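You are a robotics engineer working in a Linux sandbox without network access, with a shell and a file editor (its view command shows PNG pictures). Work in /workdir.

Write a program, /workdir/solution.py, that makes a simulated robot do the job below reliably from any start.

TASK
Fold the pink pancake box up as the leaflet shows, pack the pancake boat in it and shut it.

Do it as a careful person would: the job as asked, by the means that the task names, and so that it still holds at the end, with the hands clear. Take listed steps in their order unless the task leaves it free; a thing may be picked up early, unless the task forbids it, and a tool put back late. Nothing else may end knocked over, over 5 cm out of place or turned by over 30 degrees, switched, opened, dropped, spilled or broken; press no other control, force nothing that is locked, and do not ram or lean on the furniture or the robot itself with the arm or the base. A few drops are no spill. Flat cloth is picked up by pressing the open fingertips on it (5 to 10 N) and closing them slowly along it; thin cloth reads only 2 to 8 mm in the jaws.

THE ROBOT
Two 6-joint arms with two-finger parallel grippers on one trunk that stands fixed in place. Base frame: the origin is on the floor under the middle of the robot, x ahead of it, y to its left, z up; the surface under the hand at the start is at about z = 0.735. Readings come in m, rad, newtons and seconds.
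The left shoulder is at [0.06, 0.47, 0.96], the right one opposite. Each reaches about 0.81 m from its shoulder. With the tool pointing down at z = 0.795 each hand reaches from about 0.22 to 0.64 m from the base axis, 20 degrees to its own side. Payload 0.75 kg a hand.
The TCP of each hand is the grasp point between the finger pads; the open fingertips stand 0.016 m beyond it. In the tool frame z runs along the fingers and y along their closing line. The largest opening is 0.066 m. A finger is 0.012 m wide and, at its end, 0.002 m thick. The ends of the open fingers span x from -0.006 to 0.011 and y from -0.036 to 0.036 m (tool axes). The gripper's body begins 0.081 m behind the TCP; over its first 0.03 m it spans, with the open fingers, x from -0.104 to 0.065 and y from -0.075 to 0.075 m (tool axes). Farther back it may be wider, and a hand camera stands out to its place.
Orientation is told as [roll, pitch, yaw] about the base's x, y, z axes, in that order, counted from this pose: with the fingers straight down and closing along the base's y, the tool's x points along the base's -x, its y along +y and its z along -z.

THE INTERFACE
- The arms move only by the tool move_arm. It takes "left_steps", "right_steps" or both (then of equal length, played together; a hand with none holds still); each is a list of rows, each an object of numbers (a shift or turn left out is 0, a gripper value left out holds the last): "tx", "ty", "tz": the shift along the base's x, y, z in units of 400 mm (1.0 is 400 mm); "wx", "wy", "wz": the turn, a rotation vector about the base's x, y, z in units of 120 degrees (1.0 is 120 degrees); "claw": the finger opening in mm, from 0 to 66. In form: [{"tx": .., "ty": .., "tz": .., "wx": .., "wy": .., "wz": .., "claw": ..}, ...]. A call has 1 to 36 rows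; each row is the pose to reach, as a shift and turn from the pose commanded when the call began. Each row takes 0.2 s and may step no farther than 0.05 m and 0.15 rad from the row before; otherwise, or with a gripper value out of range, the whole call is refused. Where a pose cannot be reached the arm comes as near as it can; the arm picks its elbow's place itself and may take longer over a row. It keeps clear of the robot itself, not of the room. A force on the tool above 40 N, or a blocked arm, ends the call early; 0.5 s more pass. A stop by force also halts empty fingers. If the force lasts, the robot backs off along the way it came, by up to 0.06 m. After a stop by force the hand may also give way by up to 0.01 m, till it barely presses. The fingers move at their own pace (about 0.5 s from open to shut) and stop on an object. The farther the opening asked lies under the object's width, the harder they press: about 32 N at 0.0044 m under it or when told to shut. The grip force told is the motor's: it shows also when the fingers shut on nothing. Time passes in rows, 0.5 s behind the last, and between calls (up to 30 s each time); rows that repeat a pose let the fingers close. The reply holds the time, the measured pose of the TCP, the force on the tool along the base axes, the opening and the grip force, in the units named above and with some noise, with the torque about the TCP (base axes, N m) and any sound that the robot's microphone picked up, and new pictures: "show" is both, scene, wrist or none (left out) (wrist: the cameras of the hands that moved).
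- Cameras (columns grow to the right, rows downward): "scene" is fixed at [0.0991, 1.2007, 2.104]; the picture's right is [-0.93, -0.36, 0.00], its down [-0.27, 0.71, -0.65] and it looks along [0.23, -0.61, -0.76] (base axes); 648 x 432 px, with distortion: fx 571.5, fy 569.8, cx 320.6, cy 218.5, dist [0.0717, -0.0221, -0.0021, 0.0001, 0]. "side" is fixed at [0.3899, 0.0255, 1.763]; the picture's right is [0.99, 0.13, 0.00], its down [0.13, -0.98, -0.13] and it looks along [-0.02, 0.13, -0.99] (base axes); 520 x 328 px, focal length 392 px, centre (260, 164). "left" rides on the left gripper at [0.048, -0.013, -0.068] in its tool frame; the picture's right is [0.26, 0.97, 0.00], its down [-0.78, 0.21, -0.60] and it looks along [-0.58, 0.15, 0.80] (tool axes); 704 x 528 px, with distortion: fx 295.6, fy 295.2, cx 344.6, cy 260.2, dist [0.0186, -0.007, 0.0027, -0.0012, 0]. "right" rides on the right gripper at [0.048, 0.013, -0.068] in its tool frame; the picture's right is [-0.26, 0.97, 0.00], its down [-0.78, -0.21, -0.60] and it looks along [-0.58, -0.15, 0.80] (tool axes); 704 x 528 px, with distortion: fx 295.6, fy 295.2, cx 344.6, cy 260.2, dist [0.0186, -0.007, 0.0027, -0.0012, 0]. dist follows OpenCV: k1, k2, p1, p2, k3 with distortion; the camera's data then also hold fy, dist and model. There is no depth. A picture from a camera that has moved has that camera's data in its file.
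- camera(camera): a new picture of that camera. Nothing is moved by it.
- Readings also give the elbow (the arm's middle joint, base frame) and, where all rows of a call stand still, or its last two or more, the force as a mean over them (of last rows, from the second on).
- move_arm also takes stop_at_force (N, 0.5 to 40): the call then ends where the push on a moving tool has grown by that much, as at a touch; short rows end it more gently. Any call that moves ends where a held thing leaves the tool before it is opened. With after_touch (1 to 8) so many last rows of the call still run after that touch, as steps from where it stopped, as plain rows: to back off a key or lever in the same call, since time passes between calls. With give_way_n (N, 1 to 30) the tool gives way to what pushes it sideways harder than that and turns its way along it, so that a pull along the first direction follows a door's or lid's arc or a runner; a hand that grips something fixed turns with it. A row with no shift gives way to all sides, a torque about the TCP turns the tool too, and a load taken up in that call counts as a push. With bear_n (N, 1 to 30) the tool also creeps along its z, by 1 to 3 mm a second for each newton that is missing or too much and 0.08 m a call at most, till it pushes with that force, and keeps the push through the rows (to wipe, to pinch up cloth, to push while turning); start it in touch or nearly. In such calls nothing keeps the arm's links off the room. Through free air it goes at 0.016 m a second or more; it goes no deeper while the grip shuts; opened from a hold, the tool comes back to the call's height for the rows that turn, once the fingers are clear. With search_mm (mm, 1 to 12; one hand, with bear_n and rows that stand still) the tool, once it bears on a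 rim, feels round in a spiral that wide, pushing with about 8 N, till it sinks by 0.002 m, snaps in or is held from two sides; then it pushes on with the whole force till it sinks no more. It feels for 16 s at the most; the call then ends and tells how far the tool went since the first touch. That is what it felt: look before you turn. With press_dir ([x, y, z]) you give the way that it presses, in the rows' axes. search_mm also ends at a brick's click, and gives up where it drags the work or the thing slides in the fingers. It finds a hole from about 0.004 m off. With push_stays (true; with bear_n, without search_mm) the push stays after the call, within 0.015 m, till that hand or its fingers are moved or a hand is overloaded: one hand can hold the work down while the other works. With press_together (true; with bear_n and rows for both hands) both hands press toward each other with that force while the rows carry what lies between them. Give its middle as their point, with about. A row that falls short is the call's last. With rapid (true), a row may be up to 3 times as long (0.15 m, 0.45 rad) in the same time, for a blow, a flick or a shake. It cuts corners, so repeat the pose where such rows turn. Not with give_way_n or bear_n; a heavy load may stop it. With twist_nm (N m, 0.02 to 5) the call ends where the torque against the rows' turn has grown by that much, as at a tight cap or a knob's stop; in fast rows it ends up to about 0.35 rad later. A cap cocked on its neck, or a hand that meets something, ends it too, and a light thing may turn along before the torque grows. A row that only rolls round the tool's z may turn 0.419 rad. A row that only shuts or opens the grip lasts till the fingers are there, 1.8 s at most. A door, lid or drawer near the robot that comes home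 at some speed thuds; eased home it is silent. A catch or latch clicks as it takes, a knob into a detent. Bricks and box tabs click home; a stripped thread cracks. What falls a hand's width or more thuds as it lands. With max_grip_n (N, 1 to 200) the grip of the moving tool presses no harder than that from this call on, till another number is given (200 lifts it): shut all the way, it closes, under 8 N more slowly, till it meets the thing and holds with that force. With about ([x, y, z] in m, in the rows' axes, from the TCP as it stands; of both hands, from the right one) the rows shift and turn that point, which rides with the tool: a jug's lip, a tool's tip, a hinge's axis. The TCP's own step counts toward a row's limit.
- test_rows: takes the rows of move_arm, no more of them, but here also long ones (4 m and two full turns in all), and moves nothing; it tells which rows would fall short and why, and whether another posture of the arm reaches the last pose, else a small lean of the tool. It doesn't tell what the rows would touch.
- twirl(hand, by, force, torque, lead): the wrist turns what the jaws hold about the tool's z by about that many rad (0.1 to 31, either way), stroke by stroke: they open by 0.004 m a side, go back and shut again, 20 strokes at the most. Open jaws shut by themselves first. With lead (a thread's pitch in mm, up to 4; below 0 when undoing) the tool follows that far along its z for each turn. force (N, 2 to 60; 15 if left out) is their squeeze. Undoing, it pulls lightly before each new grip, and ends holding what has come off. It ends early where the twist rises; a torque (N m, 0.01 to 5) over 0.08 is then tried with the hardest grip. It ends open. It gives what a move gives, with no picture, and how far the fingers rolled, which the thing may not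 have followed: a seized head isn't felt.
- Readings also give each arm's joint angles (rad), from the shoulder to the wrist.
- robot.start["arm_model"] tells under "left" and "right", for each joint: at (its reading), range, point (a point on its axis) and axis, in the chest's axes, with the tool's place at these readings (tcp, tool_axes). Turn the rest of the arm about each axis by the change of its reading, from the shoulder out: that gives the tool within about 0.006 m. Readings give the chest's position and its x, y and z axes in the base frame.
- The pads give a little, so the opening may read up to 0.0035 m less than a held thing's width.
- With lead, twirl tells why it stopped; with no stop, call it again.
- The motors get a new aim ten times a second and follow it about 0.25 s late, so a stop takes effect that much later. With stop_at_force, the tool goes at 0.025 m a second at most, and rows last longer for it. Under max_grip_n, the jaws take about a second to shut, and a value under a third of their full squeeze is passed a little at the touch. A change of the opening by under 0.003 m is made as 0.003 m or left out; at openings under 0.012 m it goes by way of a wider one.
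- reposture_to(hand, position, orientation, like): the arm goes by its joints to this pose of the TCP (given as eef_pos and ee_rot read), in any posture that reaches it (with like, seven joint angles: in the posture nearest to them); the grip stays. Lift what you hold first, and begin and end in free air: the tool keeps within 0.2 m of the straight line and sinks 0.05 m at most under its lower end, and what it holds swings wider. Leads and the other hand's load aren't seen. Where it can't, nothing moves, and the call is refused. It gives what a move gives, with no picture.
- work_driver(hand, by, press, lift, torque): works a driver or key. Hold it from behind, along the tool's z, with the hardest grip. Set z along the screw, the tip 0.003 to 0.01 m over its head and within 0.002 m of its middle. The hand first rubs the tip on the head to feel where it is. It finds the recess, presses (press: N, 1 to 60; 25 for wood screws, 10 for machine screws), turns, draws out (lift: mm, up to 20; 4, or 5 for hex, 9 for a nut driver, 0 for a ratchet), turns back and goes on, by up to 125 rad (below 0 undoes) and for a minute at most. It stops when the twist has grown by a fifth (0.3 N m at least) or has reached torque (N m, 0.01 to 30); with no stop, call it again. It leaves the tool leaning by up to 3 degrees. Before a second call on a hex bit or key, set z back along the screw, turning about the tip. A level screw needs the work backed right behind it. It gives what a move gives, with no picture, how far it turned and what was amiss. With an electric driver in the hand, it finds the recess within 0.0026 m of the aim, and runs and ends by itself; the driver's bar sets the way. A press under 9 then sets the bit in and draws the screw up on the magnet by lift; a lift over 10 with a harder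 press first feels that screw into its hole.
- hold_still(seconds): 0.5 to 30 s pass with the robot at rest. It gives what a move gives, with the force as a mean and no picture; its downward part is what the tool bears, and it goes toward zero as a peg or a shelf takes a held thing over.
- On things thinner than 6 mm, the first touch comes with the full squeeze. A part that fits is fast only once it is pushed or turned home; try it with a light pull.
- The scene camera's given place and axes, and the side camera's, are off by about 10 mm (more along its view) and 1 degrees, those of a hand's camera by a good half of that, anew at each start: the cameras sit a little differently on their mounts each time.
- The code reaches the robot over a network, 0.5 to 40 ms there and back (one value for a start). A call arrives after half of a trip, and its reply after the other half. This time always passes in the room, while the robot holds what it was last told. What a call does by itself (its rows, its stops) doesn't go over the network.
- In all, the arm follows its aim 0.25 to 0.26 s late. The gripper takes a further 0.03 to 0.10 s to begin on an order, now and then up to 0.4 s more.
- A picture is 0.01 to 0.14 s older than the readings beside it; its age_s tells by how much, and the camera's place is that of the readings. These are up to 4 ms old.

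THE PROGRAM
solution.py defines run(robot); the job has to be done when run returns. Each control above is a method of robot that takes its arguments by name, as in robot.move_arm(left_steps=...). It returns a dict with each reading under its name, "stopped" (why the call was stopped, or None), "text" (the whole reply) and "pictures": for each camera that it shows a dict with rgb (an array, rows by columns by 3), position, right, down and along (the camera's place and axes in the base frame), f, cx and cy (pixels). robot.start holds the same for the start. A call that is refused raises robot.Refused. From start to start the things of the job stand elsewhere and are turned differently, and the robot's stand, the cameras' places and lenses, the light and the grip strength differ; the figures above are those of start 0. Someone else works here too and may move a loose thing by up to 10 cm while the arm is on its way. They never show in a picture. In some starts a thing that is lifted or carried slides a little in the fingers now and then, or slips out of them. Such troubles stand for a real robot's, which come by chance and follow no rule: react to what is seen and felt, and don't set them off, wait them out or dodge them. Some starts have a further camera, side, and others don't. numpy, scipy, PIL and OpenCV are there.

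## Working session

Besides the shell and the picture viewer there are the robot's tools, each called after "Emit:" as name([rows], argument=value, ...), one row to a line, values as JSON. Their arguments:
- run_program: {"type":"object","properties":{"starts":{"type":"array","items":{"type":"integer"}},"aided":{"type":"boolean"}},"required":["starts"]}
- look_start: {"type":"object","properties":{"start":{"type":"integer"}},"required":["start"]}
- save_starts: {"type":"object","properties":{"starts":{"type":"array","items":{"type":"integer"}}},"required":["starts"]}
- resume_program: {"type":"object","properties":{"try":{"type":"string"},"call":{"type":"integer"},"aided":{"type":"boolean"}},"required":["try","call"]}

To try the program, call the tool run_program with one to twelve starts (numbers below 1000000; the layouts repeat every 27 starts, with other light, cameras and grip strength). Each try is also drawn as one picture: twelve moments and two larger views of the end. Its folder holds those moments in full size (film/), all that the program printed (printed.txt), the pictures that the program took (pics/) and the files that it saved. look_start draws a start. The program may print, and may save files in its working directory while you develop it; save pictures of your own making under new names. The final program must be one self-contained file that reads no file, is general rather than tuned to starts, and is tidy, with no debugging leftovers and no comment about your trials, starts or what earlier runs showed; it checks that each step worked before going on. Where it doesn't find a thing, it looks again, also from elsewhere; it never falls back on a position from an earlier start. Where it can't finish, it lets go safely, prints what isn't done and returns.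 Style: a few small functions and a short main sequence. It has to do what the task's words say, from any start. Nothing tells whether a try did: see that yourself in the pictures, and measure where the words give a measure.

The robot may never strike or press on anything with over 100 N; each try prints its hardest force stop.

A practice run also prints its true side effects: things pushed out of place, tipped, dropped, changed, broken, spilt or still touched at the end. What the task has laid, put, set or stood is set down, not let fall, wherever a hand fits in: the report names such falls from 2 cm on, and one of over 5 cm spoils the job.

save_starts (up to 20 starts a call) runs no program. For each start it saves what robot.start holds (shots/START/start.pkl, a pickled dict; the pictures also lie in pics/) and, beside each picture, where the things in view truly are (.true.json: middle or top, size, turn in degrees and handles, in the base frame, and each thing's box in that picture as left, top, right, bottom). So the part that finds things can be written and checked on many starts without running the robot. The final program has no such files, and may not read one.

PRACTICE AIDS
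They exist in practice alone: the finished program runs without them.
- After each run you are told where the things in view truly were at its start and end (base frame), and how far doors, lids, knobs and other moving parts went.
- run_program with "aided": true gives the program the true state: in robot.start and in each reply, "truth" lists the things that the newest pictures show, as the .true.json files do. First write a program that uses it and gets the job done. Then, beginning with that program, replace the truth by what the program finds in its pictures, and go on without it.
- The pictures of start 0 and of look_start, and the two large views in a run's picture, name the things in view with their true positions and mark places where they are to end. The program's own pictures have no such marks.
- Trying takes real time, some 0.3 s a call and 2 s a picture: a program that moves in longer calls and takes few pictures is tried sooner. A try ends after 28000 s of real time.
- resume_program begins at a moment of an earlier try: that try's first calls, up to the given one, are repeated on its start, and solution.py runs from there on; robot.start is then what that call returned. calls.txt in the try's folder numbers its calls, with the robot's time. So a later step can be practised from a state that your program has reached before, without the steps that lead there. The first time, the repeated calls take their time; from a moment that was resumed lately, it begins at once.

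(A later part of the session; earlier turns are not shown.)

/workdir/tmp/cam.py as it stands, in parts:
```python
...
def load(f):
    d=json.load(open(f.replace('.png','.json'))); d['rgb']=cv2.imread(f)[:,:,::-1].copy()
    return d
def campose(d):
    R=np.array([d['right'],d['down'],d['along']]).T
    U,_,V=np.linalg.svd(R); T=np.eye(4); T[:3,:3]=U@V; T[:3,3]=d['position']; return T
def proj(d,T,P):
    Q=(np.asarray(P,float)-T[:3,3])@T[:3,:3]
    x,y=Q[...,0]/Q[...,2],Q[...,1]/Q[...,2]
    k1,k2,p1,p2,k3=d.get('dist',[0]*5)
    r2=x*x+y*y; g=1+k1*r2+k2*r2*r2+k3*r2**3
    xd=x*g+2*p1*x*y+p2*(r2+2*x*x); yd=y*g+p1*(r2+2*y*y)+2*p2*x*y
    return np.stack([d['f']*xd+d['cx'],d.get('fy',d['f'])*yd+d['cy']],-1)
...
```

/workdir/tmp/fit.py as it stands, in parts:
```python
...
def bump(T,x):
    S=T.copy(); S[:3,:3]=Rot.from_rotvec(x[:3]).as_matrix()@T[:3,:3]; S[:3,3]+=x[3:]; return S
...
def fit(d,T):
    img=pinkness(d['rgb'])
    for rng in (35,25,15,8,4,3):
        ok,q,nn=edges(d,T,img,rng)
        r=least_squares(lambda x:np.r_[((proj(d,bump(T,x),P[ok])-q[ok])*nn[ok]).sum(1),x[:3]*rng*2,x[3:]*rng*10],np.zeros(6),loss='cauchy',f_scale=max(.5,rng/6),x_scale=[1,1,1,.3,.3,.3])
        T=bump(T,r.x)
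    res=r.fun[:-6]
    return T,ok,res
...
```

```bash
cd /workdir/tmp; cat > k1.py <<'E'
from fit import *
import pickle,sys,warnings
warnings.simplefilter('ignore')
R0=np.diag([-1.,1,-1])
def pose(r,h):
    T=np.eye(4);T[:3,3]=r[h+'_eef_pos'];T[:3,:3]=Rot.from_euler('xyz',r[h+'_ee_rot']).as_matrix()@R0;return T
out={}
for st in (9,8,22):
    s,log=pickle.load(open(f'../runs/004_start{st}/log.pkl','rb'))
    T_={t['name']:t for t in s['truth']}
    c=np.array(T_['pink pancake box']['centre']);ax=np.array(T_['pink pancake box left inner wall']['handles'][0])-T_['pink pancake box right inner wall']['handles'][0]
    B=np.eye(4);B[:3,:3]=Rot.from_euler('z',np.arctan2(-ax[0],ax[1])).as_matrix();B[:3,3]=[c[0],c[1],.735]
    for h,cmd,r in log:
        if h not in r['pictures']: continue
        d=r['pictures'][h]; T0=np.linalg.inv(B)@campose(d)
        T,ok,res=fit(d,T0)
        good=ok.sum()>70 and np.median(np.abs(res))<.3
        out.setdefault((st,h),[]).append(dict(q=np.array(r[h+'_joint angles']),tool=pose(r,h),cam0=campose(d),cam=B@T,good=good,n=ok.sum(),cmd=cmd,w=r[h+'_width'],F=r[h+'_wrist_force'],M=r[h+'_wrist_torque'],am=s['arm_model'][h]))
    for h in('left','right'):
        L=out[st,h]; print(st,h,sum(o['good'] for o in L),len(L))
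        X=[np.linalg.inv(o['tool'])@o['cam0'] for o in L]; print(np.mean(X,0)[:3].round(4).tolist(),np.std(X,0).max())
pickle.dump(out,open('k1.pkl','wb'))
E
python3 k1.py
cat > k2.py <<'E'
import pickle,numpy as np
from scipy.spatial.transform import Rotation as Rot
from scipy.optimize import least_squares
np.set_printoptions(suppress=True,linewidth=150)
out=pickle.load(open('k1.pkl','rb'))
J=[0,1,3,4,5,6]
def axes(am,q):
    T=np.eye(4);A=[];Pn=[]
    for j in J:
        a=np.array(am['axis'][j]);a/=np.linalg.norm(a);p=np.array(am['point'][j])+[0,0,.96]
        A.append(T[:3,:3]@a);Pn.append(T[:3,:3]@p+T[:3,3])
        S=np.eye(4);S[:3,:3]=Rot.from_rotvec(a*(q[j]-am['at'][j])).as_matrix();S[:3,3]=p-S[:3,:3]@p
        T=T@S
    return np.array(A),np.array(Pn),T
def grav(A,Pn,tool):
    ms=[(.8,(Pn[1]+Pn[2])/2,1),(.32,(Pn[2]+Pn[3])/2,2),(.41,(Pn[3]+Pn[4])/2,3),(.12,(Pn[4]+Pn[5])/2,4),(.7,tool[:3,3]-tool[:3,2]*.11-tool[:3,0]*.02,5)]
    return np.array([sum(A[j]@np.cross(c-Pn[j],[0,0,-9.81*m]) for m,c,k in ms if k>=j) for j in range(6)])
def model(o,x,mode):
    A,Pn=o['A'],o['P']
    dq=x[:6].copy()
    if mode>=1: dq+=x[12:18]*o['g']
    if mode>=2: dq+=x[18:24]*np.tanh(o['g']/.05)
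    if mode>=3: dq+=x[24:30]*o['dir']
    T=np.eye(4)
    for a,p,d in zip(A,Pn,dq):
        S=np.eye(4);S[:3,:3]=Rot.from_rotvec(a*d).as_matrix();S[:3,3]=p-S[:3,:3]@p;T=T@S
    C=np.eye(4);C[:3,:3]=Rot.from_rotvec(x[6:9]).as_matrix();C[:3,3]=x[9:12]
    return T@o['cam0']@C
if __name__=='__main__':
  for key,L in out.items():
    prev=None
    for o in L:
        o['A'],o['P'],T=axes(o['am'],o['q']);o['g']=grav(o['A'],o['P'],o['tool'])
        o['dir']=np.zeros(6) if prev is None else np.sign(o['q']-prev['q'])[J]; prev=o
    L=[o for o in L[4:] if o['good']]
    for mode in range(4):
        def res(x):
            r=[]
            for o in L:
                M=model(o,x,mode); tip=np.linalg.inv(o['cam0'])@o['tool']@[0,0,.016,1]
                r.append(np.r_[Rot.from_matrix(M[:3,:3]@o['cam'][:3,:3].T).as_rotvec()*150,(M@tip-o['cam']@tip)[:3]*1e3])
            return np.r_[np.ravel(r),x*10]
        r=least_squares(res,np.zeros(30),loss='soft_l1')
        e=r.fun[:-30].reshape(-1,6)
        print(key,mode,'rot deg',(e[:,:3].std(0)/150*57.3).round(2),'tip mm',e[:,3:].std(0).round(2))
        if mode in(0,3): print('   off',np.degrees(r.x[:6]).round(2),'cam',np.degrees(r.x[6:9]).round(2),(r.x[9:12]*1e3).round(1), *([] if mode==0 else ['\n   sag',np.degrees(r.x[12:18]).round(2),'bl',np.degrees(r.x[18:24]).round(2),'dir',np.degrees(r.x[24:30]).round(2)]))
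E
python3 k2.py
```

```text
9 left 26 32
[[0.2549, -0.7759, -0.5771, 0.0474], [0.967, 0.2045, 0.1522, -0.0125], [-0.0001, -0.5968, 0.8024, -0.069]] 0.0008805670186132269
9 right 26 28
[[-0.2571, -0.7754, -0.5768, 0.0479], [0.9664, -0.2063, -0.1534, 0.0124], [-0.0001, -0.5968, 0.8024, -0.0678]] 0.0007503440924810992
8 left 29 32
[[0.2561, -0.7759, -0.5765, 0.0477], [0.9666, 0.206, 0.1522, -0.0128], [0.0007, -0.5962, 0.8028, -0.0688]] 0.0011227041747128702
8 right 30 32
[[-0.2558, -0.776, -0.5766, 0.0473], [0.9667, -0.2047, -0.1534, 0.0127], [0.001, -0.5966, 0.8025, -0.0676]] 0.0010249147275048726
22 left 30 32
[[0.256, -0.7762, -0.5762, 0.0475], [0.9667, 0.2056, 0.1525, -0.0123], [0.0001, -0.596, 0.803, -0.0691]] 0.001454379417915096
22 right 25 28
[[-0.2566, -0.7761, -0.5761, 0.0475], [0.9665, -0.2058, -0.1532, 0.0122], [0.0003, -0.5961, 0.8029, -0.0679]] 0.0009160355885598067
(9, 'left') 0 rot deg [0.13 0.2  0.3 ] tip mm [1.11 2.03 1.05]
   off [ 0.87 -0.93  1.64 -0.25 -2.74 -1.26] cam [-0.24 -1.06  1.24] [-2.2  2.5  4.3]
(9, 'left') 1 rot deg [0.28 0.17 0.16] tip mm [0.86 1.7  0.9 ]
(9, 'left') 2 rot deg [0.28 0.17 0.16] tip mm [0.86 1.7  0.89]
(9, 'left') 3 rot deg [0.29 0.18 0.16] tip mm [0.86 1.65 0.87]
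   off [ 0.86 -0.93  0.65 -0.39 -2.59 -1.66] cam [-0.31 -0.81  0.79] [-2.9  1.8  5.5] 
   sag [ 0.    0.09  0.11  1.77 -0.07 -0.01] bl [ 0.   -0.93  0.65  0.04  0.01 -0.1 ] dir [ 0.03 -0.02 -0.03  0.05  0.04  0.02]
(9, 'right') 0 rot deg [0.08 0.07 0.07] tip mm [0.34 0.32 0.3 ]
   off [-0.29 -0.07 -0.12  0.97 -0.06 -0.54] cam [ 0.22  0.8  -0.91] [-0.7 -0.   5.6]
(9, 'right') 1 rot deg [0.08 0.06 0.06] tip mm [0.33 0.32 0.3 ]
(9, 'right') 2 rot deg [0.08 0.07 0.06] tip mm [0.32 0.3  0.3 ]
(9, 'right') 3 rot deg [0.08 0.07 0.06] tip mm [0.31 0.27 0.3 ]
   off [-0.29  0.02 -0.07  0.95 -0.03 -0.65] cam [ 0.23  0.75 -0.82] [-0.6  0.1  5.4] 
   sag [-0.   -0.01 -0.01 -0.06  0.14 -0.42] bl [ 0.    0.02 -0.07 -0.01 -0.07  0.1 ] dir [-0.01  0.01  0.   -0.01 -0.02 -0.  ]
(8, 'left') 0 rot deg [0.23 0.14 0.26] tip mm [0.85 1.33 0.77]
   off [-0.21 -0.86  1.87  2.18 -3.03 -2.13] cam [ 0.11 -1.15  1.07] [-2.9  1.9 -2.7]
(8, 'left') 1 rot deg [0.3  0.17 0.19] tip mm [0.54 1.07 0.74]
(8, 'left') 2 rot deg [0.31 0.16 0.19] tip mm [0.55 1.06 0.75]
(8, 'left') 3 rot deg [0.31 0.16 0.2 ] tip mm [0.57 1.03 0.72]
   off [-0.21 -0.82  0.29  2.15 -3.05 -2.3 ] cam [ 0.07 -0.99  0.81] [-3.3  1.3 -1.2] 
   sag [-0.    0.06  0.44  1.44  0.25 -1.32] bl [-0.   -0.82  0.29 -0.12 -0.05 -0.  ] dir [ 0.03 -0.02 -0.01  0.    0.04  0.01]
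(8, 'right') 0 rot deg [0.11 0.11 0.08] tip mm [0.43 0.46 0.36]
   off [-0.33 -0.37  0.56  0.94 -0.6  -0.26] cam [-0.29  0.57  0.07] [-0.8  5.4  0.1]
(8, 'right') 1 rot deg [0.1  0.12 0.09] tip mm [0.39 0.43 0.33]
(8, 'right') 2 rot deg [0.09 0.12 0.08] tip mm [0.39 0.43 0.33]
(8, 'right') 3 rot deg [0.09 0.12 0.08] tip mm [0.38 0.42 0.33]
   off [-0.31 -0.15 -0.    0.95 -0.71 -0.12] cam [-0.26  0.64 -0.05] [-0.8  5.5  0.1] 
   sag [-0.   -0.02  0.2   0.   -0.23  0.49] bl [-0.   -0.15 -0.    0.04  0.01 -0.06] dir [-0.   -0.01 -0.01  0.    0.01 -0.02]
(22, 'left') 0 rot deg [0.24 0.16 0.12] tip mm [0.65 0.61 0.94]
   off [ 0.13 -0.02  0.69 -0.12 -1.27  1.32] cam [ 0.05 -1.66  2.17] [ 5.3  0.8 -4.9]
(22, 'left') 1 rot deg [0.27 0.17 0.13] tip mm [0.49 0.58 0.89]
(22, 'left') 2 rot deg [0.27 0.17 0.13] tip mm [0.48 0.59 0.9 ]
(22, 'left') 3 rot deg [0.27 0.18 0.11] tip mm [0.48 0.62 0.86]
   off [ 0.14 -0.17 -0.26 -0.12 -1.36  0.75] cam [ 0.03 -1.32  1.75] [ 4.9  0.8 -4.8] 
   sag [ 0.    0.03  0.41 -0.03 -0.12  0.96] bl [-0.   -0.17 -0.26 -0.03  0.03 -0.23] dir [ 0.01 -0.02  0.01 -0.01 -0.01  0.03]
(22, 'right') 0 rot deg [0.19 0.14 0.09] tip mm [0.58 0.62 0.29]
   off [ 1.2   0.24 -0.43 -2.52 -0.56  1.87] cam [ 0.05 -0.77  0.72] [ 6.5 -4.4 -6.3]
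(22, 'right') 1 rot deg [0.18 0.13 0.09] tip mm [0.64 0.62 0.28]
(22, 'right') 2 rot deg [0.18 0.14 0.09] tip mm [0.63 0.61 0.28]
(22, 'right') 3 rot deg [0.18 0.13 0.1 ] tip mm [0.56 0.59 0.3 ]
   off [ 1.23  0.22 -0.38 -2.6  -0.62  1.87] cam [ 0.08 -0.78  0.77] [ 6.5 -4.1 -6.4] 
   sag [-0.   -0.02  0.1  -0.06  0.28 -0.46] bl [-0.    0.22 -0.38 -0.09 -0.06  0.09] dir [-0.02 -0.02 -0.04 -0.12 -0.01  0.01]
```

```bash
cd /workdir/tmp; cat > k3.py <<'E'
from k2 import *
def model(o,x,use):
    A,Pn=o['A'],o['P']
    dq=x[:6].copy()
    if 'g' in use: dq+=x[12:18]*o['g']
    if 'b' in use: dq+=x[18:24]*np.tanh(o['g']/.03)
    if 's' in use: dq+=x[30:36]*(o['q'][J]-o['qm'])
    if 'd' in use: dq+=x[36:42]*o['dir']
    T=np.eye(4)
    if 'B' in use: T[:3,:3]=Rot.from_rotvec(x[24:27]).as_matrix();T[:3,3]=x[27:30]+Pn[0]-T[:3,:3]@Pn[0]
    for a,p,d in zip(A,Pn,dq):
        S=np.eye(4);S[:3,:3]=Rot.from_rotvec(a*d).as_matrix();S[:3,3]=p-S[:3,:3]@p;T=T@S
    C=np.eye(4);C[:3,:3]=Rot.from_rotvec(x[6:9]).as_matrix();C[:3,3]=x[9:12]
    return T@o['cam0']@C
for key,L in out.items():
    prev=None
    for o in L:
        o['A'],o['P'],T=axes(o['am'],o['q']);o['g']=grav(o['A'],o['P'],o['tool'])
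        o['dir']=np.zeros(6) if prev is None else np.sign(o['q']-prev['q'])[J]; prev=o
        o['qm']=np.mean([k['q'][J] for k in L],0)
    L=[o for o in L[4:] if o['good']]
    for use in ('B','Bg','Bs','Bgsbd'):
        def res(x):
            r=[]
            for o in L:
                M=model(o,x,use); tip=np.linalg.inv(o['cam0'])@o['tool']@[0,0,.016,1]
                r.append(np.r_[Rot.from_matrix(M[:3,:3]@o['cam'][:3,:3].T).as_rotvec()*150,(M@tip-o['cam']@tip)[:3]*1e3])
            return np.r_[np.ravel(r),x*10]
        r=least_squares(res,np.zeros(42),loss='soft_l1');x=r.x;D=lambda a:np.degrees(a).round(2)
        e=r.fun[:-42].reshape(-1,6)
        print(key,use,'rot deg',(e[:,:3].std(0)/150*57.3).round(2),'tip mm',e[:,3:].std(0).round(2))
        if use=='Bgsbd': print('   off',D(x[:6]),'base',D(x[24:27]),(x[27:30]*1e3).round(1),'\n   g',D(x[12:18]),'b',D(x[18:24]),'s',D(x[30:36]))
E
python3 k3.py
```

```text
(9, 'left') B rot deg [0.13 0.11 0.13] tip mm [0.38 0.67 0.39]
(9, 'left') Bg rot deg [0.15 0.12 0.14] tip mm [0.35 0.54 0.38]
(9, 'left') Bs rot deg [0.14 0.11 0.13] tip mm [0.4  0.4  0.38]
(9, 'left') Bgsbd rot deg [0.13 0.11 0.12] tip mm [0.4  0.41 0.38]
   off [ 0.13 -0.19 -0.37 -0.59 -2.18 -1.46] base [ 0.54  0.93 -0.13] [-10.    2.4  -0.8] 
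   g [-0.   -0.03  0.09 -0.06 -0.32 -0.03] b [ 0.   -0.19 -0.37  0.01  0.01  0.01] s [-0.51 -0.14 -0.08  0.42 -0.19  0.01]
(9, 'right') B rot deg [0.09 0.06 0.07] tip mm [0.26 0.29 0.3 ]
(9, 'right') Bg rot deg [0.09 0.05 0.06] tip mm [0.27 0.25 0.28]
(9, 'right') Bs rot deg [0.09 0.05 0.07] tip mm [0.28 0.22 0.29]
(9, 'right') Bgsbd rot deg [0.08 0.05 0.06] tip mm [0.25 0.23 0.27]
   off [-0.17  0.17 -0.32  0.92 -0.15 -0.69] base [ 0.22 -0.02 -0.17] [-0.2  0.7  1.1] 
   g [ 0.   -0.01  0.15  0.22 -0.08 -0.57] b [-0.    0.17 -0.32 -0.01 -0.02  0.07] s [-0.19 -0.11  0.01  0.01 -0.02 -0.03]
(8, 'left') B rot deg [0.1  0.1  0.09] tip mm [0.26 0.47 0.33]
(8, 'left') Bg rot deg [0.09 0.09 0.09] tip mm [0.26 0.43 0.31]
(8, 'left') Bs rot deg [0.1  0.1  0.09] tip mm [0.27 0.38 0.33]
(8, 'left') Bgsbd rot deg [0.09 0.09 0.09] tip mm [0.26 0.38 0.31]
   off [-0.35  0.32 -0.17  2.21 -2.52 -1.76] base [-0.16 -0.56  0.35] [-7.8  1.2  1.4] 
   g [0.   0.01 0.11 0.53 0.19 0.49] b [-0.    0.32 -0.17 -0.05  0.   -0.01] s [-0.16 -0.25 -0.08 -0.04  0.05 -0.02]
(8, 'right') B rot deg [0.09 0.08 0.07] tip mm [0.31 0.38 0.34]
(8, 'right') Bg rot deg [0.09 0.08 0.07] tip mm [0.33 0.34 0.33]
(8, 'right') Bs rot deg [0.08 0.08 0.07] tip mm [0.34 0.27 0.34]
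(8, 'right') Bgsbd rot deg [0.07 0.08 0.07] tip mm [0.33 0.28 0.33]
   off [-0.12  0.2  -0.01  0.96 -0.71 -0.07] base [ 0.16 -0.19 -0.12] [-0.8 -2.   0.4] 
   g [ 0.   -0.02  0.03 -0.1  -0.11  0.45] b [-0.    0.2  -0.01  0.02 -0.   -0.  ] s [-0.2  -0.12 -0.11  0.01 -0.08  0.02]
(22, 'left') B rot deg [0.11 0.1  0.1 ] tip mm [0.34 0.45 0.29]
(22, 'left') Bg rot deg [0.11 0.11 0.09] tip mm [0.32 0.41 0.3 ]
(22, 'left') Bs rot deg [0.1  0.11 0.1 ] tip mm [0.35 0.29 0.29]
(22, 'left') Bgsbd rot deg [0.1  0.11 0.08] tip mm [0.33 0.28 0.27]
   off [ 0.01  0.61 -0.22  0.23 -1.39 -0.95] base [ 0.04 -0.88 -0.01] [-2.5  1.2  0.5] 
   g [-0.   -0.02  0.16  0.15 -0.21  0.9 ] b [ 0.    0.61 -0.22  0.01  0.01 -0.06] s [-0.34 -0.21 -0.04  0.21  0.03  0.02]
(22, 'right') B rot deg [0.08 0.06 0.06] tip mm [0.27 0.35 0.18]
(22, 'right') Bg rot deg [0.08 0.05 0.06] tip mm [0.27 0.33 0.18]
(22, 'right') Bs rot deg [0.08 0.05 0.07] tip mm [0.3  0.26 0.16]
(22, 'right') Bgsbd rot deg [0.08 0.05 0.06] tip mm [0.27 0.25 0.15]
   off [ 0.33  0.33 -0.46 -2.45 -0.56  1.58] base [-0.01 -0.18  0.33] [-5.2  3.3  0.1] 
   g [-0.   -0.01  0.09  0.08  0.01 -0.17] b [-0.    0.33 -0.46 -0.01 -0.02  0.07] s [-0.17 -0.08  0.03  0.08 -0.02  0.02]
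```

```bash
cd /workdir
cd tmp; cat > f1.py <<'E'
from cam import *
import pickle
s,log=pickle.load(open('../runs/004_start9/log.pkl','rb'))
ims=[]
for h,cmd,r in log:
    if h=='left' and h in r['pictures'] and len(ims)<4:
        im=r['pictures'][h]['rgb'][150:330,200:520,::-1]; print(r[h+'_width'])
        im=(255*(im/255.)**.5).astype(np.uint8)
        ims.append(cv2.resize(im,None,fx=2.4,fy=2.4,interpolation=cv2.INTER_CUBIC))
cv2.imwrite('a.png',np.vstack([np.hstack(ims[:2]),np.hstack(ims[2:])]))
E
python3 f1.py
```

```text
0.0
0.02
0.04
0.066
```

View /workdir/tmp/a.png

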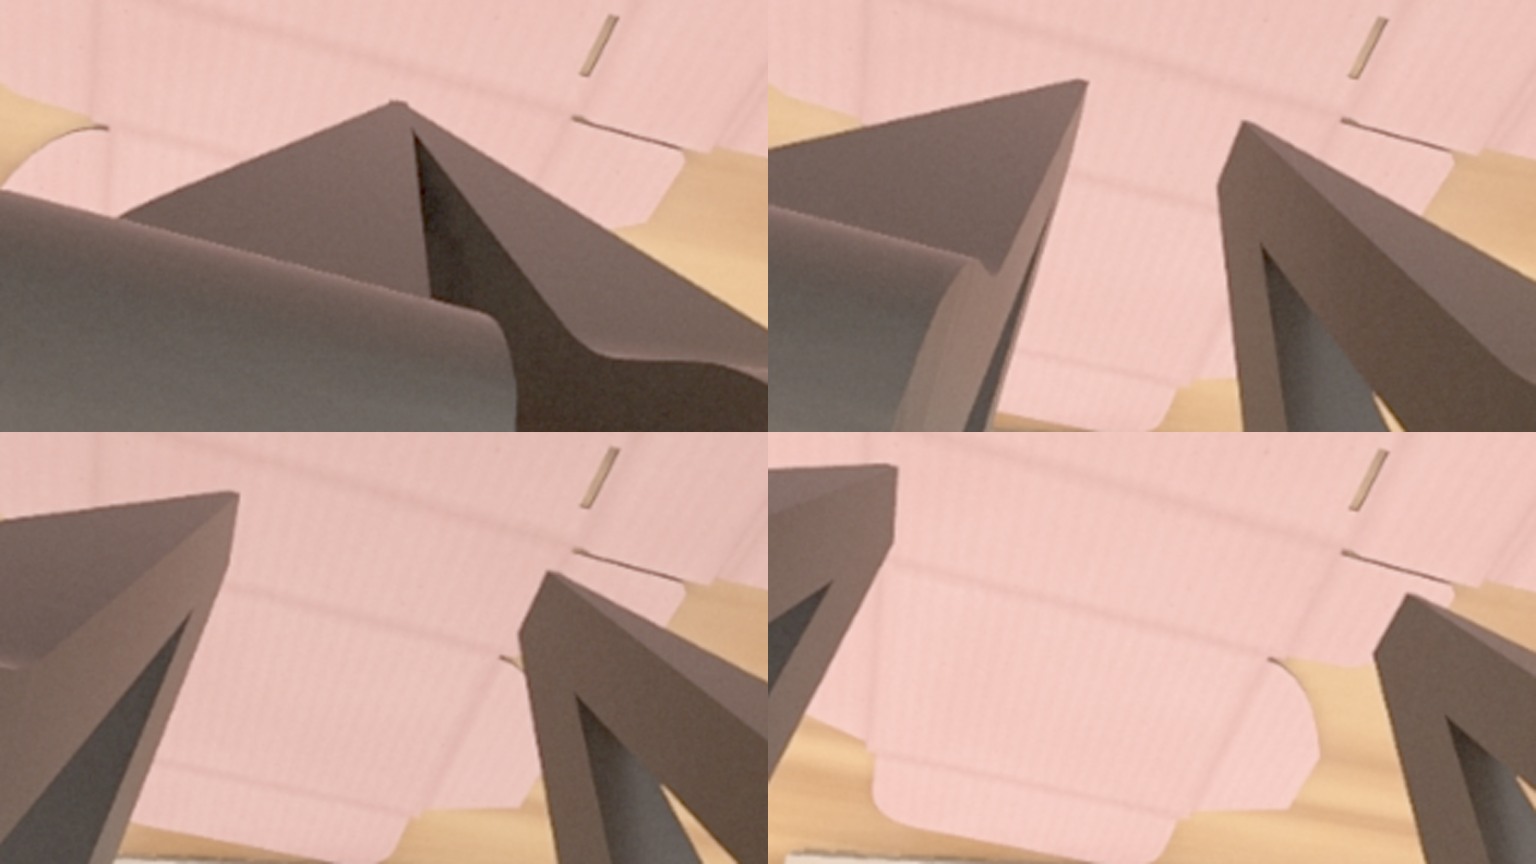

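```bash
cd /workdir/tmp; cat > f2.py <<'E'
from fit import *
from k2 import axes,J,out
import pickle
np.set_printoptions(suppress=True,linewidth=150)
def SE(x):
    T=np.eye(4);T[:3,:3]=Rot.from_rotvec(x[:3]).as_matrix();T[:3,3]=x[3:6];return T
def fmodel(g,w):
    x1,x0,t,a,b,c,e,y0=g
    P=[];D=[];O=[]
    for s in(1,-1):
        for k in np.linspace(4,35,10):
            P.append([x1+a*k,s*(w/2+y0+t+b*k),16-k]);D.append([a,s*b,-1]);O.append([1,s,0])
            P.append([x0-c*k,s*(w/2+y0+e*k),16-k]);D.append([-c,s*e,-1]);O.append([-1,-s,0])
        for k in np.linspace(.2,.8,6):
            P.append([x0+(x1-x0)*k,s*(w/2+y0),16]);D.append([1,0,0]);O.append([0,-s,1])
    return np.array(P)/1e3,np.array(D),np.array(O)
def fedges(d,C,g,w,rng):
    P,D,O=fmodel(g,w); p=proj(d,C,P); t=proj(d,C,P+D*1e-3)-p; t/=np.linalg.norm(t,axis=1)[:,None]
    nn=np.stack([t[:,1],-t[:,0]],1); nn*=np.sign((nn*(proj(d,C,P+O*1e-3)-p)).sum(1))[:,None]
    s=np.arange(-rng,rng+.01,.25); q=p[:,None]+nn[:,None]*s[None,:,None]
    c=map_coordinates(cv2.GaussianBlur(d['rgb'][...,0].astype(np.float32),(0,0),.7),[q[...,1],q[...,0]],order=1)
    gr=c[:,4:]-c[:,:-4]; k=gr.argmax(1)
    return p+nn*s[2:-2][k][:,None],nn,gr.max(1)>15
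data={}
for st in (9,8,22):
    s,log=pickle.load(open(f'../runs/004_start{st}/log.pkl','rb'))
    for h in('left','right'):
        data[st,h]=[(r['pictures'][h],r[h+'_width']*1e3) for hh,_,r in log if hh==h and h in r['pictures'] and r[h+'_width']>.03][:3]
keys=list(out)
for key in keys:
    L=out[key]
    for o in L: o['A'],o['P'],_=axes(o['am'],o['q'])
    out[key]=[o for o in L[4:] if o['good']]
C0={k:np.linalg.inv(out[k][0]['tool'])@out[k][0]['cam0'] for k in keys}
def tool(o,x):
    T=SE(x[6:12])
    for a,p,d in zip(o['A'],o['P'],x[:6]):
        S=np.eye(4);S[:3,:3]=Rot.from_rotvec(a*d).as_matrix();S[:3,3]=p-S[:3,:3]@p;T=T@S
    return T@o['tool']
def hres(k,x):
    r=[]
    C=bump(C0[k],x[12:18]);tip=np.linalg.inv(C)@[0,0,.016,1]
    for o in out[k]:
        M=tool(o,x)@C
        r.append(np.r_[Rot.from_matrix(M[:3,:3]@o['cam'][:3,:3].T).as_rotvec()*200,(M@tip-o['cam']@tip)[:3]*1e3])
    return np.ravel(r)*2
X=[least_squares(lambda x:np.r_[hres(k,x),x*[30,30,30,30,30,30,30,30,30,100,100,100,60,60,60,200,200,200]],np.zeros(18)).x for k in keys]
g=np.array([7,-5,1.5,.2,.2,.25,0,0])
pr=np.array([30,30,30,30,30,30,30,30,30,100,100,100,60,60,60,200,200,200])
for it,rng in enumerate((25,20,12,6,3,3)):
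    E={k:[fedges(d,bump(C0[k],x[12:18]),g,w,rng) for d,w in data[k]] for k,x in zip(keys,X)}
    def fres(k,x,g):
        C=bump(C0[k],x[12:18])
        return np.concatenate([(((proj(d,C,fmodel(g,w)[0])-q)*nn).sum(1))[ok] for (d,w),(q,nn,ok) in zip(data[k],E[k])])
    def res(z):
        return np.concatenate([np.r_[hres(k,z[8+18*i:26+18*i]),fres(k,z[8+18*i:26+18*i],z[:8]),z[8+18*i:26+18*i]*pr] for i,k in enumerate(keys)])
    r=least_squares(res,np.r_[g,np.ravel(X)],loss='soft_l1',max_nfev=5,x_scale='jac')
    g=r.x[:8];X=r.x[8:].reshape(-1,18); print(g.round(3),[np.median(np.abs(fres(k,x,g))).round(2) for k,x in zip(keys,X)],flush=True)
for k,x in zip(keys,X): print(k,np.degrees(x[:6]).round(1),np.degrees(x[12:15]).round(2),(x[15:]*1e3).round(1))
ims=[]
for k,x in zip(keys,X):
    d,w=data[k][1]; im=cv2.resize(d['rgb'][100:400,130:580,::-1],None,fx=1,fy=1).copy()
    for p in proj(d,bump(C0[k],x[12:18]),fmodel(g,w)[0]): cv2.circle(im,tuple(np.round(p-[130,100]).astype(int)),1,(0,255,0),-1)
    ims.append(im)
cv2.imwrite('a.png',np.vstack([np.hstack(ims[:3]),np.hstack(ims[3:])]))
E
time python3 f2.py
```

```text
[ 7.79  -4.266  3.584  0.279  0.425  0.201  0.03   0.006] [np.float64(3.51), np.float64(4.28), np.float64(2.96), np.float64(3.72), np.float64(3.31), np.float64(3.66)]
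[ 7.703 -4.194  3.174  0.251  0.29   0.2    0.032  0.015] [np.float64(1.73), np.float64(1.23), np.float64(1.82), np.float64(1.64), np.float64(1.04), np.float64(0.55)]
[ 7.624 -2.629  3.685  0.239  0.314  0.272  0.043 -0.015] [np.float64(0.92), np.float64(0.63), np.float64(0.97), np.float64(1.02), np.float64(0.6), np.float64(0.85)]
[ 7.612 -2.287  3.731  0.239  0.321  0.277  0.078 -0.   ] [np.float64(0.56), np.float64(0.31), np.float64(0.77), np.float64(0.6), np.float64(0.39), np.float64(0.35)]
[ 8.216 -1.482  2.381  0.203  0.428  0.364  0.099 -0.171] [np.float64(0.18), np.float64(0.18), np.float64(0.2), np.float64(0.12), np.float64(0.17), np.float64(0.15)]
[ 8.26  -1.506  2.29   0.202  0.433  0.359  0.099 -0.183] [np.float64(0.19), np.float64(0.21), np.float64(0.18), np.float64(0.15), np.float64(0.22), np.float64(0.21)]
(9, 'left') [ 1.3 -0.5 -0.1 -0.6 -2.  -2.9] [-0.07 -0.24  0.34] [-5.5 -3.3  2.2]
(9, 'right') [-0.2 -0.  -0.   0.9 -0.1 -1.6] [-0.07  0.11 -0.19] [-3.4 -0.7  4.6]
(8, 'left') [-0.4  0.3  0.1  2.2 -2.4 -3.8] [0.23 0.31 0.03] [-1.2 -4.4 -1.8]
(8, 'right') [-0.4  0.2  0.2  0.9 -0.6 -1.1] [-0.42 -0.41  0.6 ] [-3.8 -1.1 -3.5]
(22, 'left') [-0.7  0.7  0.3  0.3 -1.2 -1.7] [-0.02  0.2  -0.09] [ 2.2  1.9 -3.8]
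(22, 'right') [ 0.7  0.4 -0.4 -2.4 -0.5  2.5] [ 0.05  0.15 -0.07] [ 5.4  7.8 -2.9]
real	0m39.502s
user	0m40.780s
sys	0m0.272s
```

View /workdir/tmp/a.png

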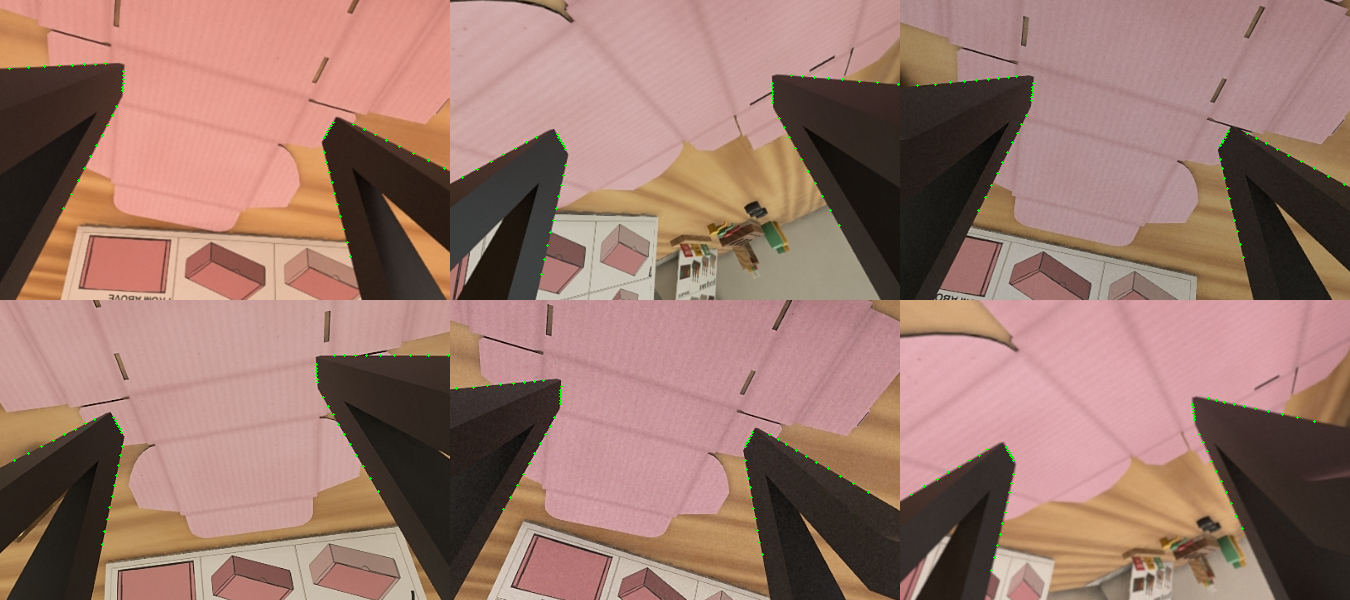

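```bash
cd /workdir
pip list 2>/dev/null | head -30; cd tmp; cat > l1.py <<'E'
import pickle,numpy as np
from scipy.spatial.transform import Rotation as Rot
from k2 import axes,J,grav
np.set_printoptions(suppress=True,linewidth=150)
out=pickle.load(open('k1.pkl','rb'))
def fk(am,q):
    A,P,T=axes(am,q);H=np.eye(4);U,_,V=np.linalg.svd(np.array(am['tool_axes']).T);H[:3,:3]=U@V;H[:3,3]=np.array(am['tcp'])+[0,0,.96]
    return A,P,T@H
def ik(am,T,q):
    q=q.copy()
    for _ in range(12):
        A,P,F=fk(am,q);Jm=np.vstack([np.cross(A,F[:3,3]-P).T,A.T])
        e=np.r_[T[:3,3]-F[:3,3],Rot.from_matrix(T[:3,:3]@F[:3,:3].T).as_rotvec()]
        q[J]+=np.linalg.solve(Jm,e)
    return q
for key,L in out.items():
    rows=[];prev=None;d=[]
    for o in L:
        T=np.eye(4);T[:3,3]=o['cmd'][0];T[:3,:3]=o['cmd'][1]
        qc=ik(o['am'],T,o['q']);qr=ik(o['am'],o['tool'],o['q']);d.append((qr-o['q'])[J])
        A,P,F=fk(o['am'],qr);g=grav(A,P,F)
        Jm=np.vstack([np.cross(A,F[:3,3]-P).T,A.T]);tau=Jm.T@np.r_[o['F'],o['M']]
        if prev is not None and np.abs(qc-prev).max()>.05: rows.append(np.r_[(qr-qc)[J],np.sign(qc-prev)[J],g,tau])
        prev=qc
    R=np.array(rows); print(key,'q noise',(np.std(d,0)*1e3).round(1),(np.mean(d,0)*1e3).round(1))
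    s=''
    for j in range(6):
        A=np.c_[np.ones(len(R)),R[:,6+j]];c=np.linalg.lstsq(A,R[:,j],rcond=None)[0]
        k=np.polyfit(R[:,j],R[:,18+j],1)
        s+=f' | {c[0]*1e3:.1f} {c[1]*1e3:.1f}±{np.median(np.abs(R[:,j]-A@c))*1e3:.1f} k{k[0]:.0f}'
    print(s)
E
python3 l1.py; python3 -c "
import pickle
s,log=pickle.load(open('../runs/004_start9/log.pkl','rb'));print(log[10][2]['text'])"
```

```text
(9, 'left') q noise [0.6 1.  1.7 0.8 1.1 1. ] [ 0.1 -0.   0.3  0.3 -0.2 -0.2]
 | 0.5 -2.4±6.1 k-31 | -1.0 -9.8±9.6 k-8 | 10.4 -10.5±10.2 k69 | -3.3 -4.7±14.6 k-2 | 1.2 -5.5±16.0 k-24 | 1.3 -1.4±7.5 k-0
(9, 'right') q noise [0.6 2.2 4.2 1.7 2.4 1.6] [ 0.  -0.1  0.1 -0.5  0.1  0.7]
 | 4.6 -0.9±3.9 k-12 | -3.0 -23.7±18.4 k-4 | 39.4 -30.2±42.2 k6 | -3.3 2.8±16.7 k0 | -19.6 -16.1±20.3 k-4 | 30.2 7.4±31.5 k0
(8, 'left') q noise [0.7 1.  1.8 1.6 1.3 1.7] [-0.1  0.2 -0.1 -0.2 -0.  -0.1]
 | 0.8 0.2±4.6 k-38 | -0.3 -11.0±7.0 k8 | 13.7 -3.4±11.5 k22 | -4.7 -4.8±15.5 k-0 | 2.0 -0.8±14.1 k5 | 4.9 7.0±9.3 k0
(8, 'right') q noise [0.8 1.  1.4 3.5 1.2 3.7] [-0.  -0.2  0.5 -0.5 -0.3  0.9]
 | -0.8 -0.7±4.3 k-44 | 8.2 -9.0±5.3 k23 | 6.8 -2.1±6.5 k43 | 4.7 3.0±14.5 k-1 | -2.6 2.0±9.9 k20 | -3.8 -2.1±9.3 k0
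(22, 'left') q noise [0.7 0.9 1.6 1.  1.1 0.7] [ 0.1 -0.2 -0.  -0.2 -0.1  0.3]
 | 0.0 -1.3±7.0 k-43 | 4.6 -5.9±12.5 k-20 | 3.6 -6.9±8.6 k79 | -2.6 -6.4±13.9 k-1 | 7.5 -3.8±11.1 k-3 | 1.8 0.8±6.9 k-1
(22, 'right') q noise [0.7 1.  1.7 1.7 1.4 1.9] [-0.   0.1  0.  -0.   0.1 -0.3]
 | -0.2 -0.7±4.2 k-9 | 1.0 -13.3±7.4 k-2 | 16.1 -13.5±9.6 k36 | -6.2 -3.8±18.7 k0 | -2.8 -7.4±8.4 k-35 | 6.8 3.8±10.9 k-0
t: 18.0
left_eef_pos: [0.2988, 0.1297, 0.8819]
left_ee_rot: [0.12, 0.199, -1.571]
left_wrist_force: [3.3, -5.9, 1.1]
left_mean force: [2.92, -5.43, -0.18]
left_wrist_torque: [0.16, 0.13, 0.1]
left_width: 0.066
left_gripper_force: 0.3
left_joint angles: [1.056, 0.393, 0.0, 1.656, -0.216, 1.216, -0.44]
left_elbow: [0.1441, 0.3219, 1.214]
right_eef_pos: [0.329, -0.4171, 1.0538]
right_ee_rot: [0.007, 0.003, -0.002]
right_wrist_force: [3.2, 1.0, 0.2]
right_mean force: [2.59, 0.73, 0.25]
right_wrist_torque: [-0.01, -0.06, -0.02]
right_width: 0.066
right_gripper_force: 0.0
right_joint angles: [0.188, -0.278, 0.0, 1.887, 0.007, 1.538, 0.19]
right_elbow: [0.0349, -0.4749, 1.2651]
left joints allow a turn about the tool's z of: [2.618, -3.491]
chest position: [0.0001, -0.0001, 0.96]
chest axes: [[1.0, 0.0, 0.0], [0.0, 1.0, 0.0], [0.0, 0.0, 1.0]]
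```

```bash
cd /workdir/tmp; cat > l2.py <<'E'
import pickle,numpy as np
from scipy.spatial.transform import Rotation as Rot
np.set_printoptions(suppress=True,linewidth=170)
R0=np.diag([-1.,1,-1])
s,log=pickle.load(open('../runs/004_start9/log.pkl','rb'))
t=0
for h,cmd,r in log[:26]+log[40:62]:
    p=np.array(r[h+'_eef_pos']);R=Rot.from_euler('xyz',r[h+'_ee_rot']).as_matrix()@R0
    print(h[0],round(r['t']-t,1),((p-cmd[0])*1e3).round(1),(Rot.from_matrix(R@cmd[1].T).as_rotvec()*1e3).round(0),np.round(r[h+'_joint angles'],2),r[h+'_wrist_force'],[l for l in r['text'].split('\n') if ':' not in l or len(l)>90]);t=r['t']
E
python3 l2.py
```

```text
r 2.6 [0.7 3.4 4.5] [ 7. -0. -2.] [ 0.19 -0.27  0.    1.88  0.01  1.53  0.19] [5.1, 2.0, 2.4] []
l 1.7 [0.3 2.7 0.7] [ 2. -4. -2.] [ 0.96  0.38  0.    1.47 -0.    1.3   0.96] [-3.9, 5.9, -1.1] []
l 1.5 [1.8 1.3 1.5] [ 2. -7.  2.] [ 0.96  0.38  0.    1.46 -0.01  1.3   0.97] [-4.0, 5.4, -0.8] []
l 1.1 [1.9 1.2 1.5] [ 2. -7.  2.] [ 0.96  0.38  0.    1.46 -0.01  1.3   0.97] [-3.5, 4.8, -0.6] []
l 1.3 [1.6 0.8 1.5] [ 2. -5.  2.] [ 0.96  0.38  0.    1.46 -0.    1.3   0.97] [-1.4, 1.7, -0.3] []
l 1.2 [1.6 0.8 1.4] [ 0. -5.  2.] [ 0.96  0.38  0.    1.46 -0.    1.3   0.97] [-0.6, 2.1, 1.4] []
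l 1.3 [2.  0.9 1.4] [ 2. -7.  2.] [ 0.96  0.38  0.    1.46 -0.01  1.3   0.97] [-2.2, 3.0, -0.6] []
l 1.1 [2.  0.8 1.4] [ 2. -7.  2.] [ 0.96  0.38  0.    1.46 -0.01  1.3   0.97] [-1.3, 3.1, 0.2] []
l 1.3 [1.9 0.7 1.1] [ 0. -7.  3.] [ 0.96  0.38  0.    1.46 -0.    1.3   0.97] [-1.2, 2.1, 1.1] []
l 1.1 [1.9 0.6 1.1] [ 0. -7.  3.] [ 0.96  0.38  0.    1.46 -0.    1.3   0.97] [-0.8, 0.7, 1.2] []
l 3.8 [ 0.8  2.1 -2.6] [ 5. 30.  8.] [ 1.06  0.39  0.    1.66 -0.22  1.22 -0.44] [3.3, -5.9, 1.1] []
l 3.9 [-2.1  2.2  0.5] [ 0. -6. -8.] [0.66 1.01 0.   0.8  0.07 1.68 0.77] [-7.3, 5.6, 1.2] []
l 2.9 [-1.5  1.3  0.3] [20. -8. -9.] [ 1.23  0.68  0.    1.46 -0.53  1.43  2.31] [-2.5, 5.8, 0.2] []
l 5.3 [-2.2  1.5  2.8] [ -4.  23. -10.] [ 0.73  0.25  0.    1.96  0.33  0.79 -1.14] [-4.1, 4.1, -0.9] []
l 2.2 [-2.7  4.2 -1.9] [-7. 19. -0.] [ 0.92  0.88  0.    0.95 -0.16  1.51 -0.33] [-7.4, 9.8, -0.7] []
l 2.5 [-0.3  3.6 -2.2] [-1.  5. -2.] [ 0.95  0.96  0.    0.68 -0.14  1.56  0.58] [-8.5, 11.6, -1.5] []
l 3.9 [-4.7  0.6 -4.3] [28. 10.  1.] [0.37 0.59 0.   1.84 0.79 1.06 0.99] [6.9, -1.9, -4.0] []
l 3.8 [-2.   5.9 -0.7] [2. 5. 4.] [ 0.92  0.57  0.    1.63 -0.13  0.59  0.8 ] [-4.4, 4.6, 1.5] []
l 3.1 [ -1.3   5.  -13. ] [21. 36. -0.] [ 0.96  0.49  0.    1.61 -0.12  0.85 -0.41] [0.8, -1.0, -4.6] []
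l 3.3 [-3.1  1.3  0.9] [-3.  2.  9.] [ 0.44  0.63  0.    1.48  0.62  1.39 -0.14] [-6.5, 2.1, 0.9] []
l 2.0 [ 1.9 -1.1  1.4] [-11. -13.  14.] [0.57 1.1  0.   0.47 0.4  1.96 0.68] [0.0, -1.2, 2.2] []
l 3.3 [ -6.5   2.  -13.9] [ 38.  21. -12.] [0.45 1.   0.   1.01 0.66 1.49 1.79] [11.8, -5.7, -4.3] []
l 2.9 [-5.   0.6 -2. ] [14. 11.  8.] [0.46 0.51 0.   2.02 1.   0.88 0.22] [5.7, -2.4, -4.0] []
l 3.5 [-0.9  3.7  2.1] [24.  1. -9.] [ 0.95  0.71  0.    1.37 -0.15  1.43  2.47] [-4.6, 5.5, 0.6] []
l 2.0 [-3.1  5.1 -9.6] [49. 13.  1.] [0.83 0.65 0.   1.42 0.16 0.97 2.38] [7.2, -8.4, -2.6] []
l 5.9 [ -1.9   3.7 -11.7] [20. 23.  5.] [ 1.14  1.02  0.    0.79 -0.37  1.79 -0.11] [6.3, -14.7, -2.3] []
r 48.1 [ -2.5  -2.3 -14.2] [-11.  39.   8.] [ 0.74  0.68  0.    1.4   0.66  0.84 -0.9 ] [8.9, 7.2, -3.4] []
r 3.7 [-0.  -2.4 -0.4] [-9. -6.  9.] [ 1.27  0.84  0.    1.01 -0.33  1.11  1.74] [-2.9, -11.6, 0.2] []
r 3.5 [ 0.2 -0.6  0.6] [-26.  -8.  -2.] [0.79 0.89 0.   0.93 0.54 1.09 2.25] [-1.2, -0.8, 0.6] []
r 4.4 [-1.4 -2.1 -2.4] [ -1.   5. -11.] [1.06 0.98 0.   0.8  0.22 1.08 0.69] [1.9, 1.7, 1.7] []
r 3.3 [ -4.3  -1.1 -17.5] [-39.   4.  -4.] [0.98 0.88 0.   1.   0.07 1.02 2.07] [6.5, 9.4, -2.3] []
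r 3.1 [-2.9  1.  -5.8] [-11.   9.  -1.] [0.99 0.31 0.   2.07 0.9  0.22 0.04] [4.2, 6.7, -2.4] []
r 3.1 [-2.6 -1.7 -0.9] [-18.  -8.  -5.] [0.74 0.63 0.   1.37 0.44 1.02 1.53] [-6.6, -6.0, 0.1] []
r 3.4 [-0.8 -3.7 -1.1] [  1.   7. -15.] [0.88 0.77 0.   1.13 0.41 1.18 0.39] [-7.0, -7.7, 0.4] []
r 1.7 [ -5.3  -1.7 -12.2] [-16.  12.  -5.] [0.82 0.72 0.   1.47 0.59 0.83 0.58] [7.7, 7.1, -3.4] []
r 4.1 [-2.2 -3.3 -1.7] [-10.  29.  -0.] [ 1.2   0.86  0.    0.96 -0.17  1.16 -0.42] [-0.8, -2.5, 0.7] []
r 4.2 [-1.8 -1.4 -9.7] [-19.   2.   0.] [ 1.11  0.44  0.    1.72 -0.27  0.55  1.5 ] [4.2, 8.1, -2.9] []
r 2.7 [-2.2 -2.9 -5.8] [ 1. 14. -6.] [0.9  1.21 0.   0.34 0.31 1.49 0.11] [-6.2, -5.4, 0.1] []
r 1.8 [-2.3 -2.2 -9.3] [-4. 17.  4.] [1.   1.17 0.   0.37 0.03 1.52 0.56] [4.2, 7.6, 0.4] []
r 2.4 [ -6.1  -0.6 -22.5] [-27.  29. -53.] [ 0.9   1.15  0.    0.31  0.18  1.66 -0.18] [6.2, 7.8, -3.8] ['right hand out of reach, approached as far as the arm can: row 7 (row 7: the arm is stretched; short by 0.005 m and 0.052 rad)']
r 3.0 [ -6.   -4.9 -22.9] [-27.  32. -48.] [1.   0.94 0.   1.04 0.28 0.72 0.83] [6.3, 9.4, -3.2] []
r 2.1 [-6.9 -3.9 -5.3] [-14.  14. -59.] [0.81 1.05 0.   0.67 0.28 1.36 0.39] [-11.3, -11.8, 0.9] []
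r 2.6 [ -4.7  -2.3 -20.6] [-35.  39. -45.] [0.9  0.81 0.   1.21 0.52 0.74 1.03] [8.5, 9.6, -3.5] []
r 3.1 [-4.3 -2.1 -8.9] [  8.  21. -49.] [ 1.19  0.93  0.    0.82 -0.12  0.97  0.58] [-4.3, -13.3, 0.3] []
r 3.9 [-3.7 -1.1 -7.4] [-30.  -0. -45.] [0.93 1.21 0.   0.31 0.04 1.65 1.94] [-6.1, -6.3, 0.6] []
r 5.0 [-4.8 -1.7 -9.1] [ -4.  31. -47.] [ 0.98  1.23  0.    0.38  0.29  1.22 -0.34] [0.4, 1.4, 1.2] []
r 6.1 [ -6.6  -3.  -17.5] [-68.  43. -25.] [0.78 0.92 0.   1.11 0.71 1.23 2.15] [7.3, 7.2, -3.5] []
r 6.0 [ -5.1  -2.1 -12.5] [  6.  45. -34.] [ 0.92  0.5   0.    2.    1.98  0.17 -2.06] [3.2, 5.8, -4.1] []
```

```bash
cd /workdir/tmp; cat > l3.py <<'E'
import pickle,numpy as np
from scipy.spatial.transform import Rotation as Rot
from k2 import axes,J,grav
from scipy.optimize import least_squares
import matplotlib; matplotlib.use('Agg'); import matplotlib.pyplot as plt
np.set_printoptions(suppress=True,linewidth=170)
R0=np.diag([-1.,1,-1])
def fk(am,q):
    A,P,T=axes(am,q);H=np.eye(4);U,_,V=np.linalg.svd(np.array(am['tool_axes']).T);H[:3,:3]=U@V;H[:3,3]=np.array(am['tcp'])+[0,0,.96]
    return A,P,T@H
def ik(am,T,q,n=5):
    q=q.copy()
    for _ in range(n):
        A,P,F=fk(am,q);Jm=np.vstack([np.cross(A,F[:3,3]-P).T,A.T])
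        e=np.r_[T[:3,3]-F[:3,3],Rot.from_matrix(T[:3,:3]@F[:3,:3].T).as_rotvec()]
        q[J]+=np.linalg.solve(Jm,e)
    return q
def H(p,R):
    T=np.eye(4);T[:3,:3]=R;T[:3,3]=p;return T
fig,ax=plt.subplots(3,6,figsize=(17,9))
for st,col in zip((9,8,22),'rgb'):
  s,log=pickle.load(open(f'../runs/004_start{st}/log.pkl','rb'))
  for hand,mk in(('left','o'),('right','x')):
    am=s['arm_model'][hand];prev=None;D=[]
    for h,cmd,r in log:
        if h!=hand: continue
        if 'out of reach' in r['text']: break
        q=np.array(r[h+'_joint angles']);qr=ik(am,H(r[h+'_eef_pos'],Rot.from_euler('xyz',r[h+'_ee_rot']).as_matrix()@R0),q);qc=ik(am,H(*cmd),q)
        if prev is not None and np.linalg.norm(cmd[0]-prev[0])>.01:
            w=Rot.from_matrix(prev[1]@cmd[1].T).as_rotvec()
            qb=ik(am,H(cmd[0]+(prev[0]-cmd[0])*.2,Rot.from_rotvec(w*.2).as_matrix()@cmd[1]),qc)
            A,P,F=fk(am,qr);Jm=np.vstack([np.cross(A,F[:3,3]-P).T,A.T])
            D.append([(qc-qr)[J],(qc-qb)[J],grav(A,P,F),Jm.T@np.r_[r[h+'_mean force'],r[h+'_wrist_torque']]])
        prev=cmd
    D=np.array(D)
    for j in range(6):
        ax[0,j].plot(np.clip(D[:,1,j],-.1,.1),D[:,0,j]*1e3,col+mk);ax[1,j].plot(D[:,0,j]*1e3,D[:,3,j],col+mk);ax[2,j].plot(D[:,2,j],D[:,0,j]*1e3,col+mk)
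plt.tight_layout();plt.savefig('a.png',dpi=85)
E
python3 l3.py
```

```text
Traceback (most recent call last):
  File "/workdir/tmp/l3.py", line 5, in <module>
    import matplotlib; matplotlib.use('Agg'); import matplotlib.pyplot as plt
    ^^^^^^^^^^^^^^^^^
ModuleNotFoundError: No module named 'matplotlib'
```

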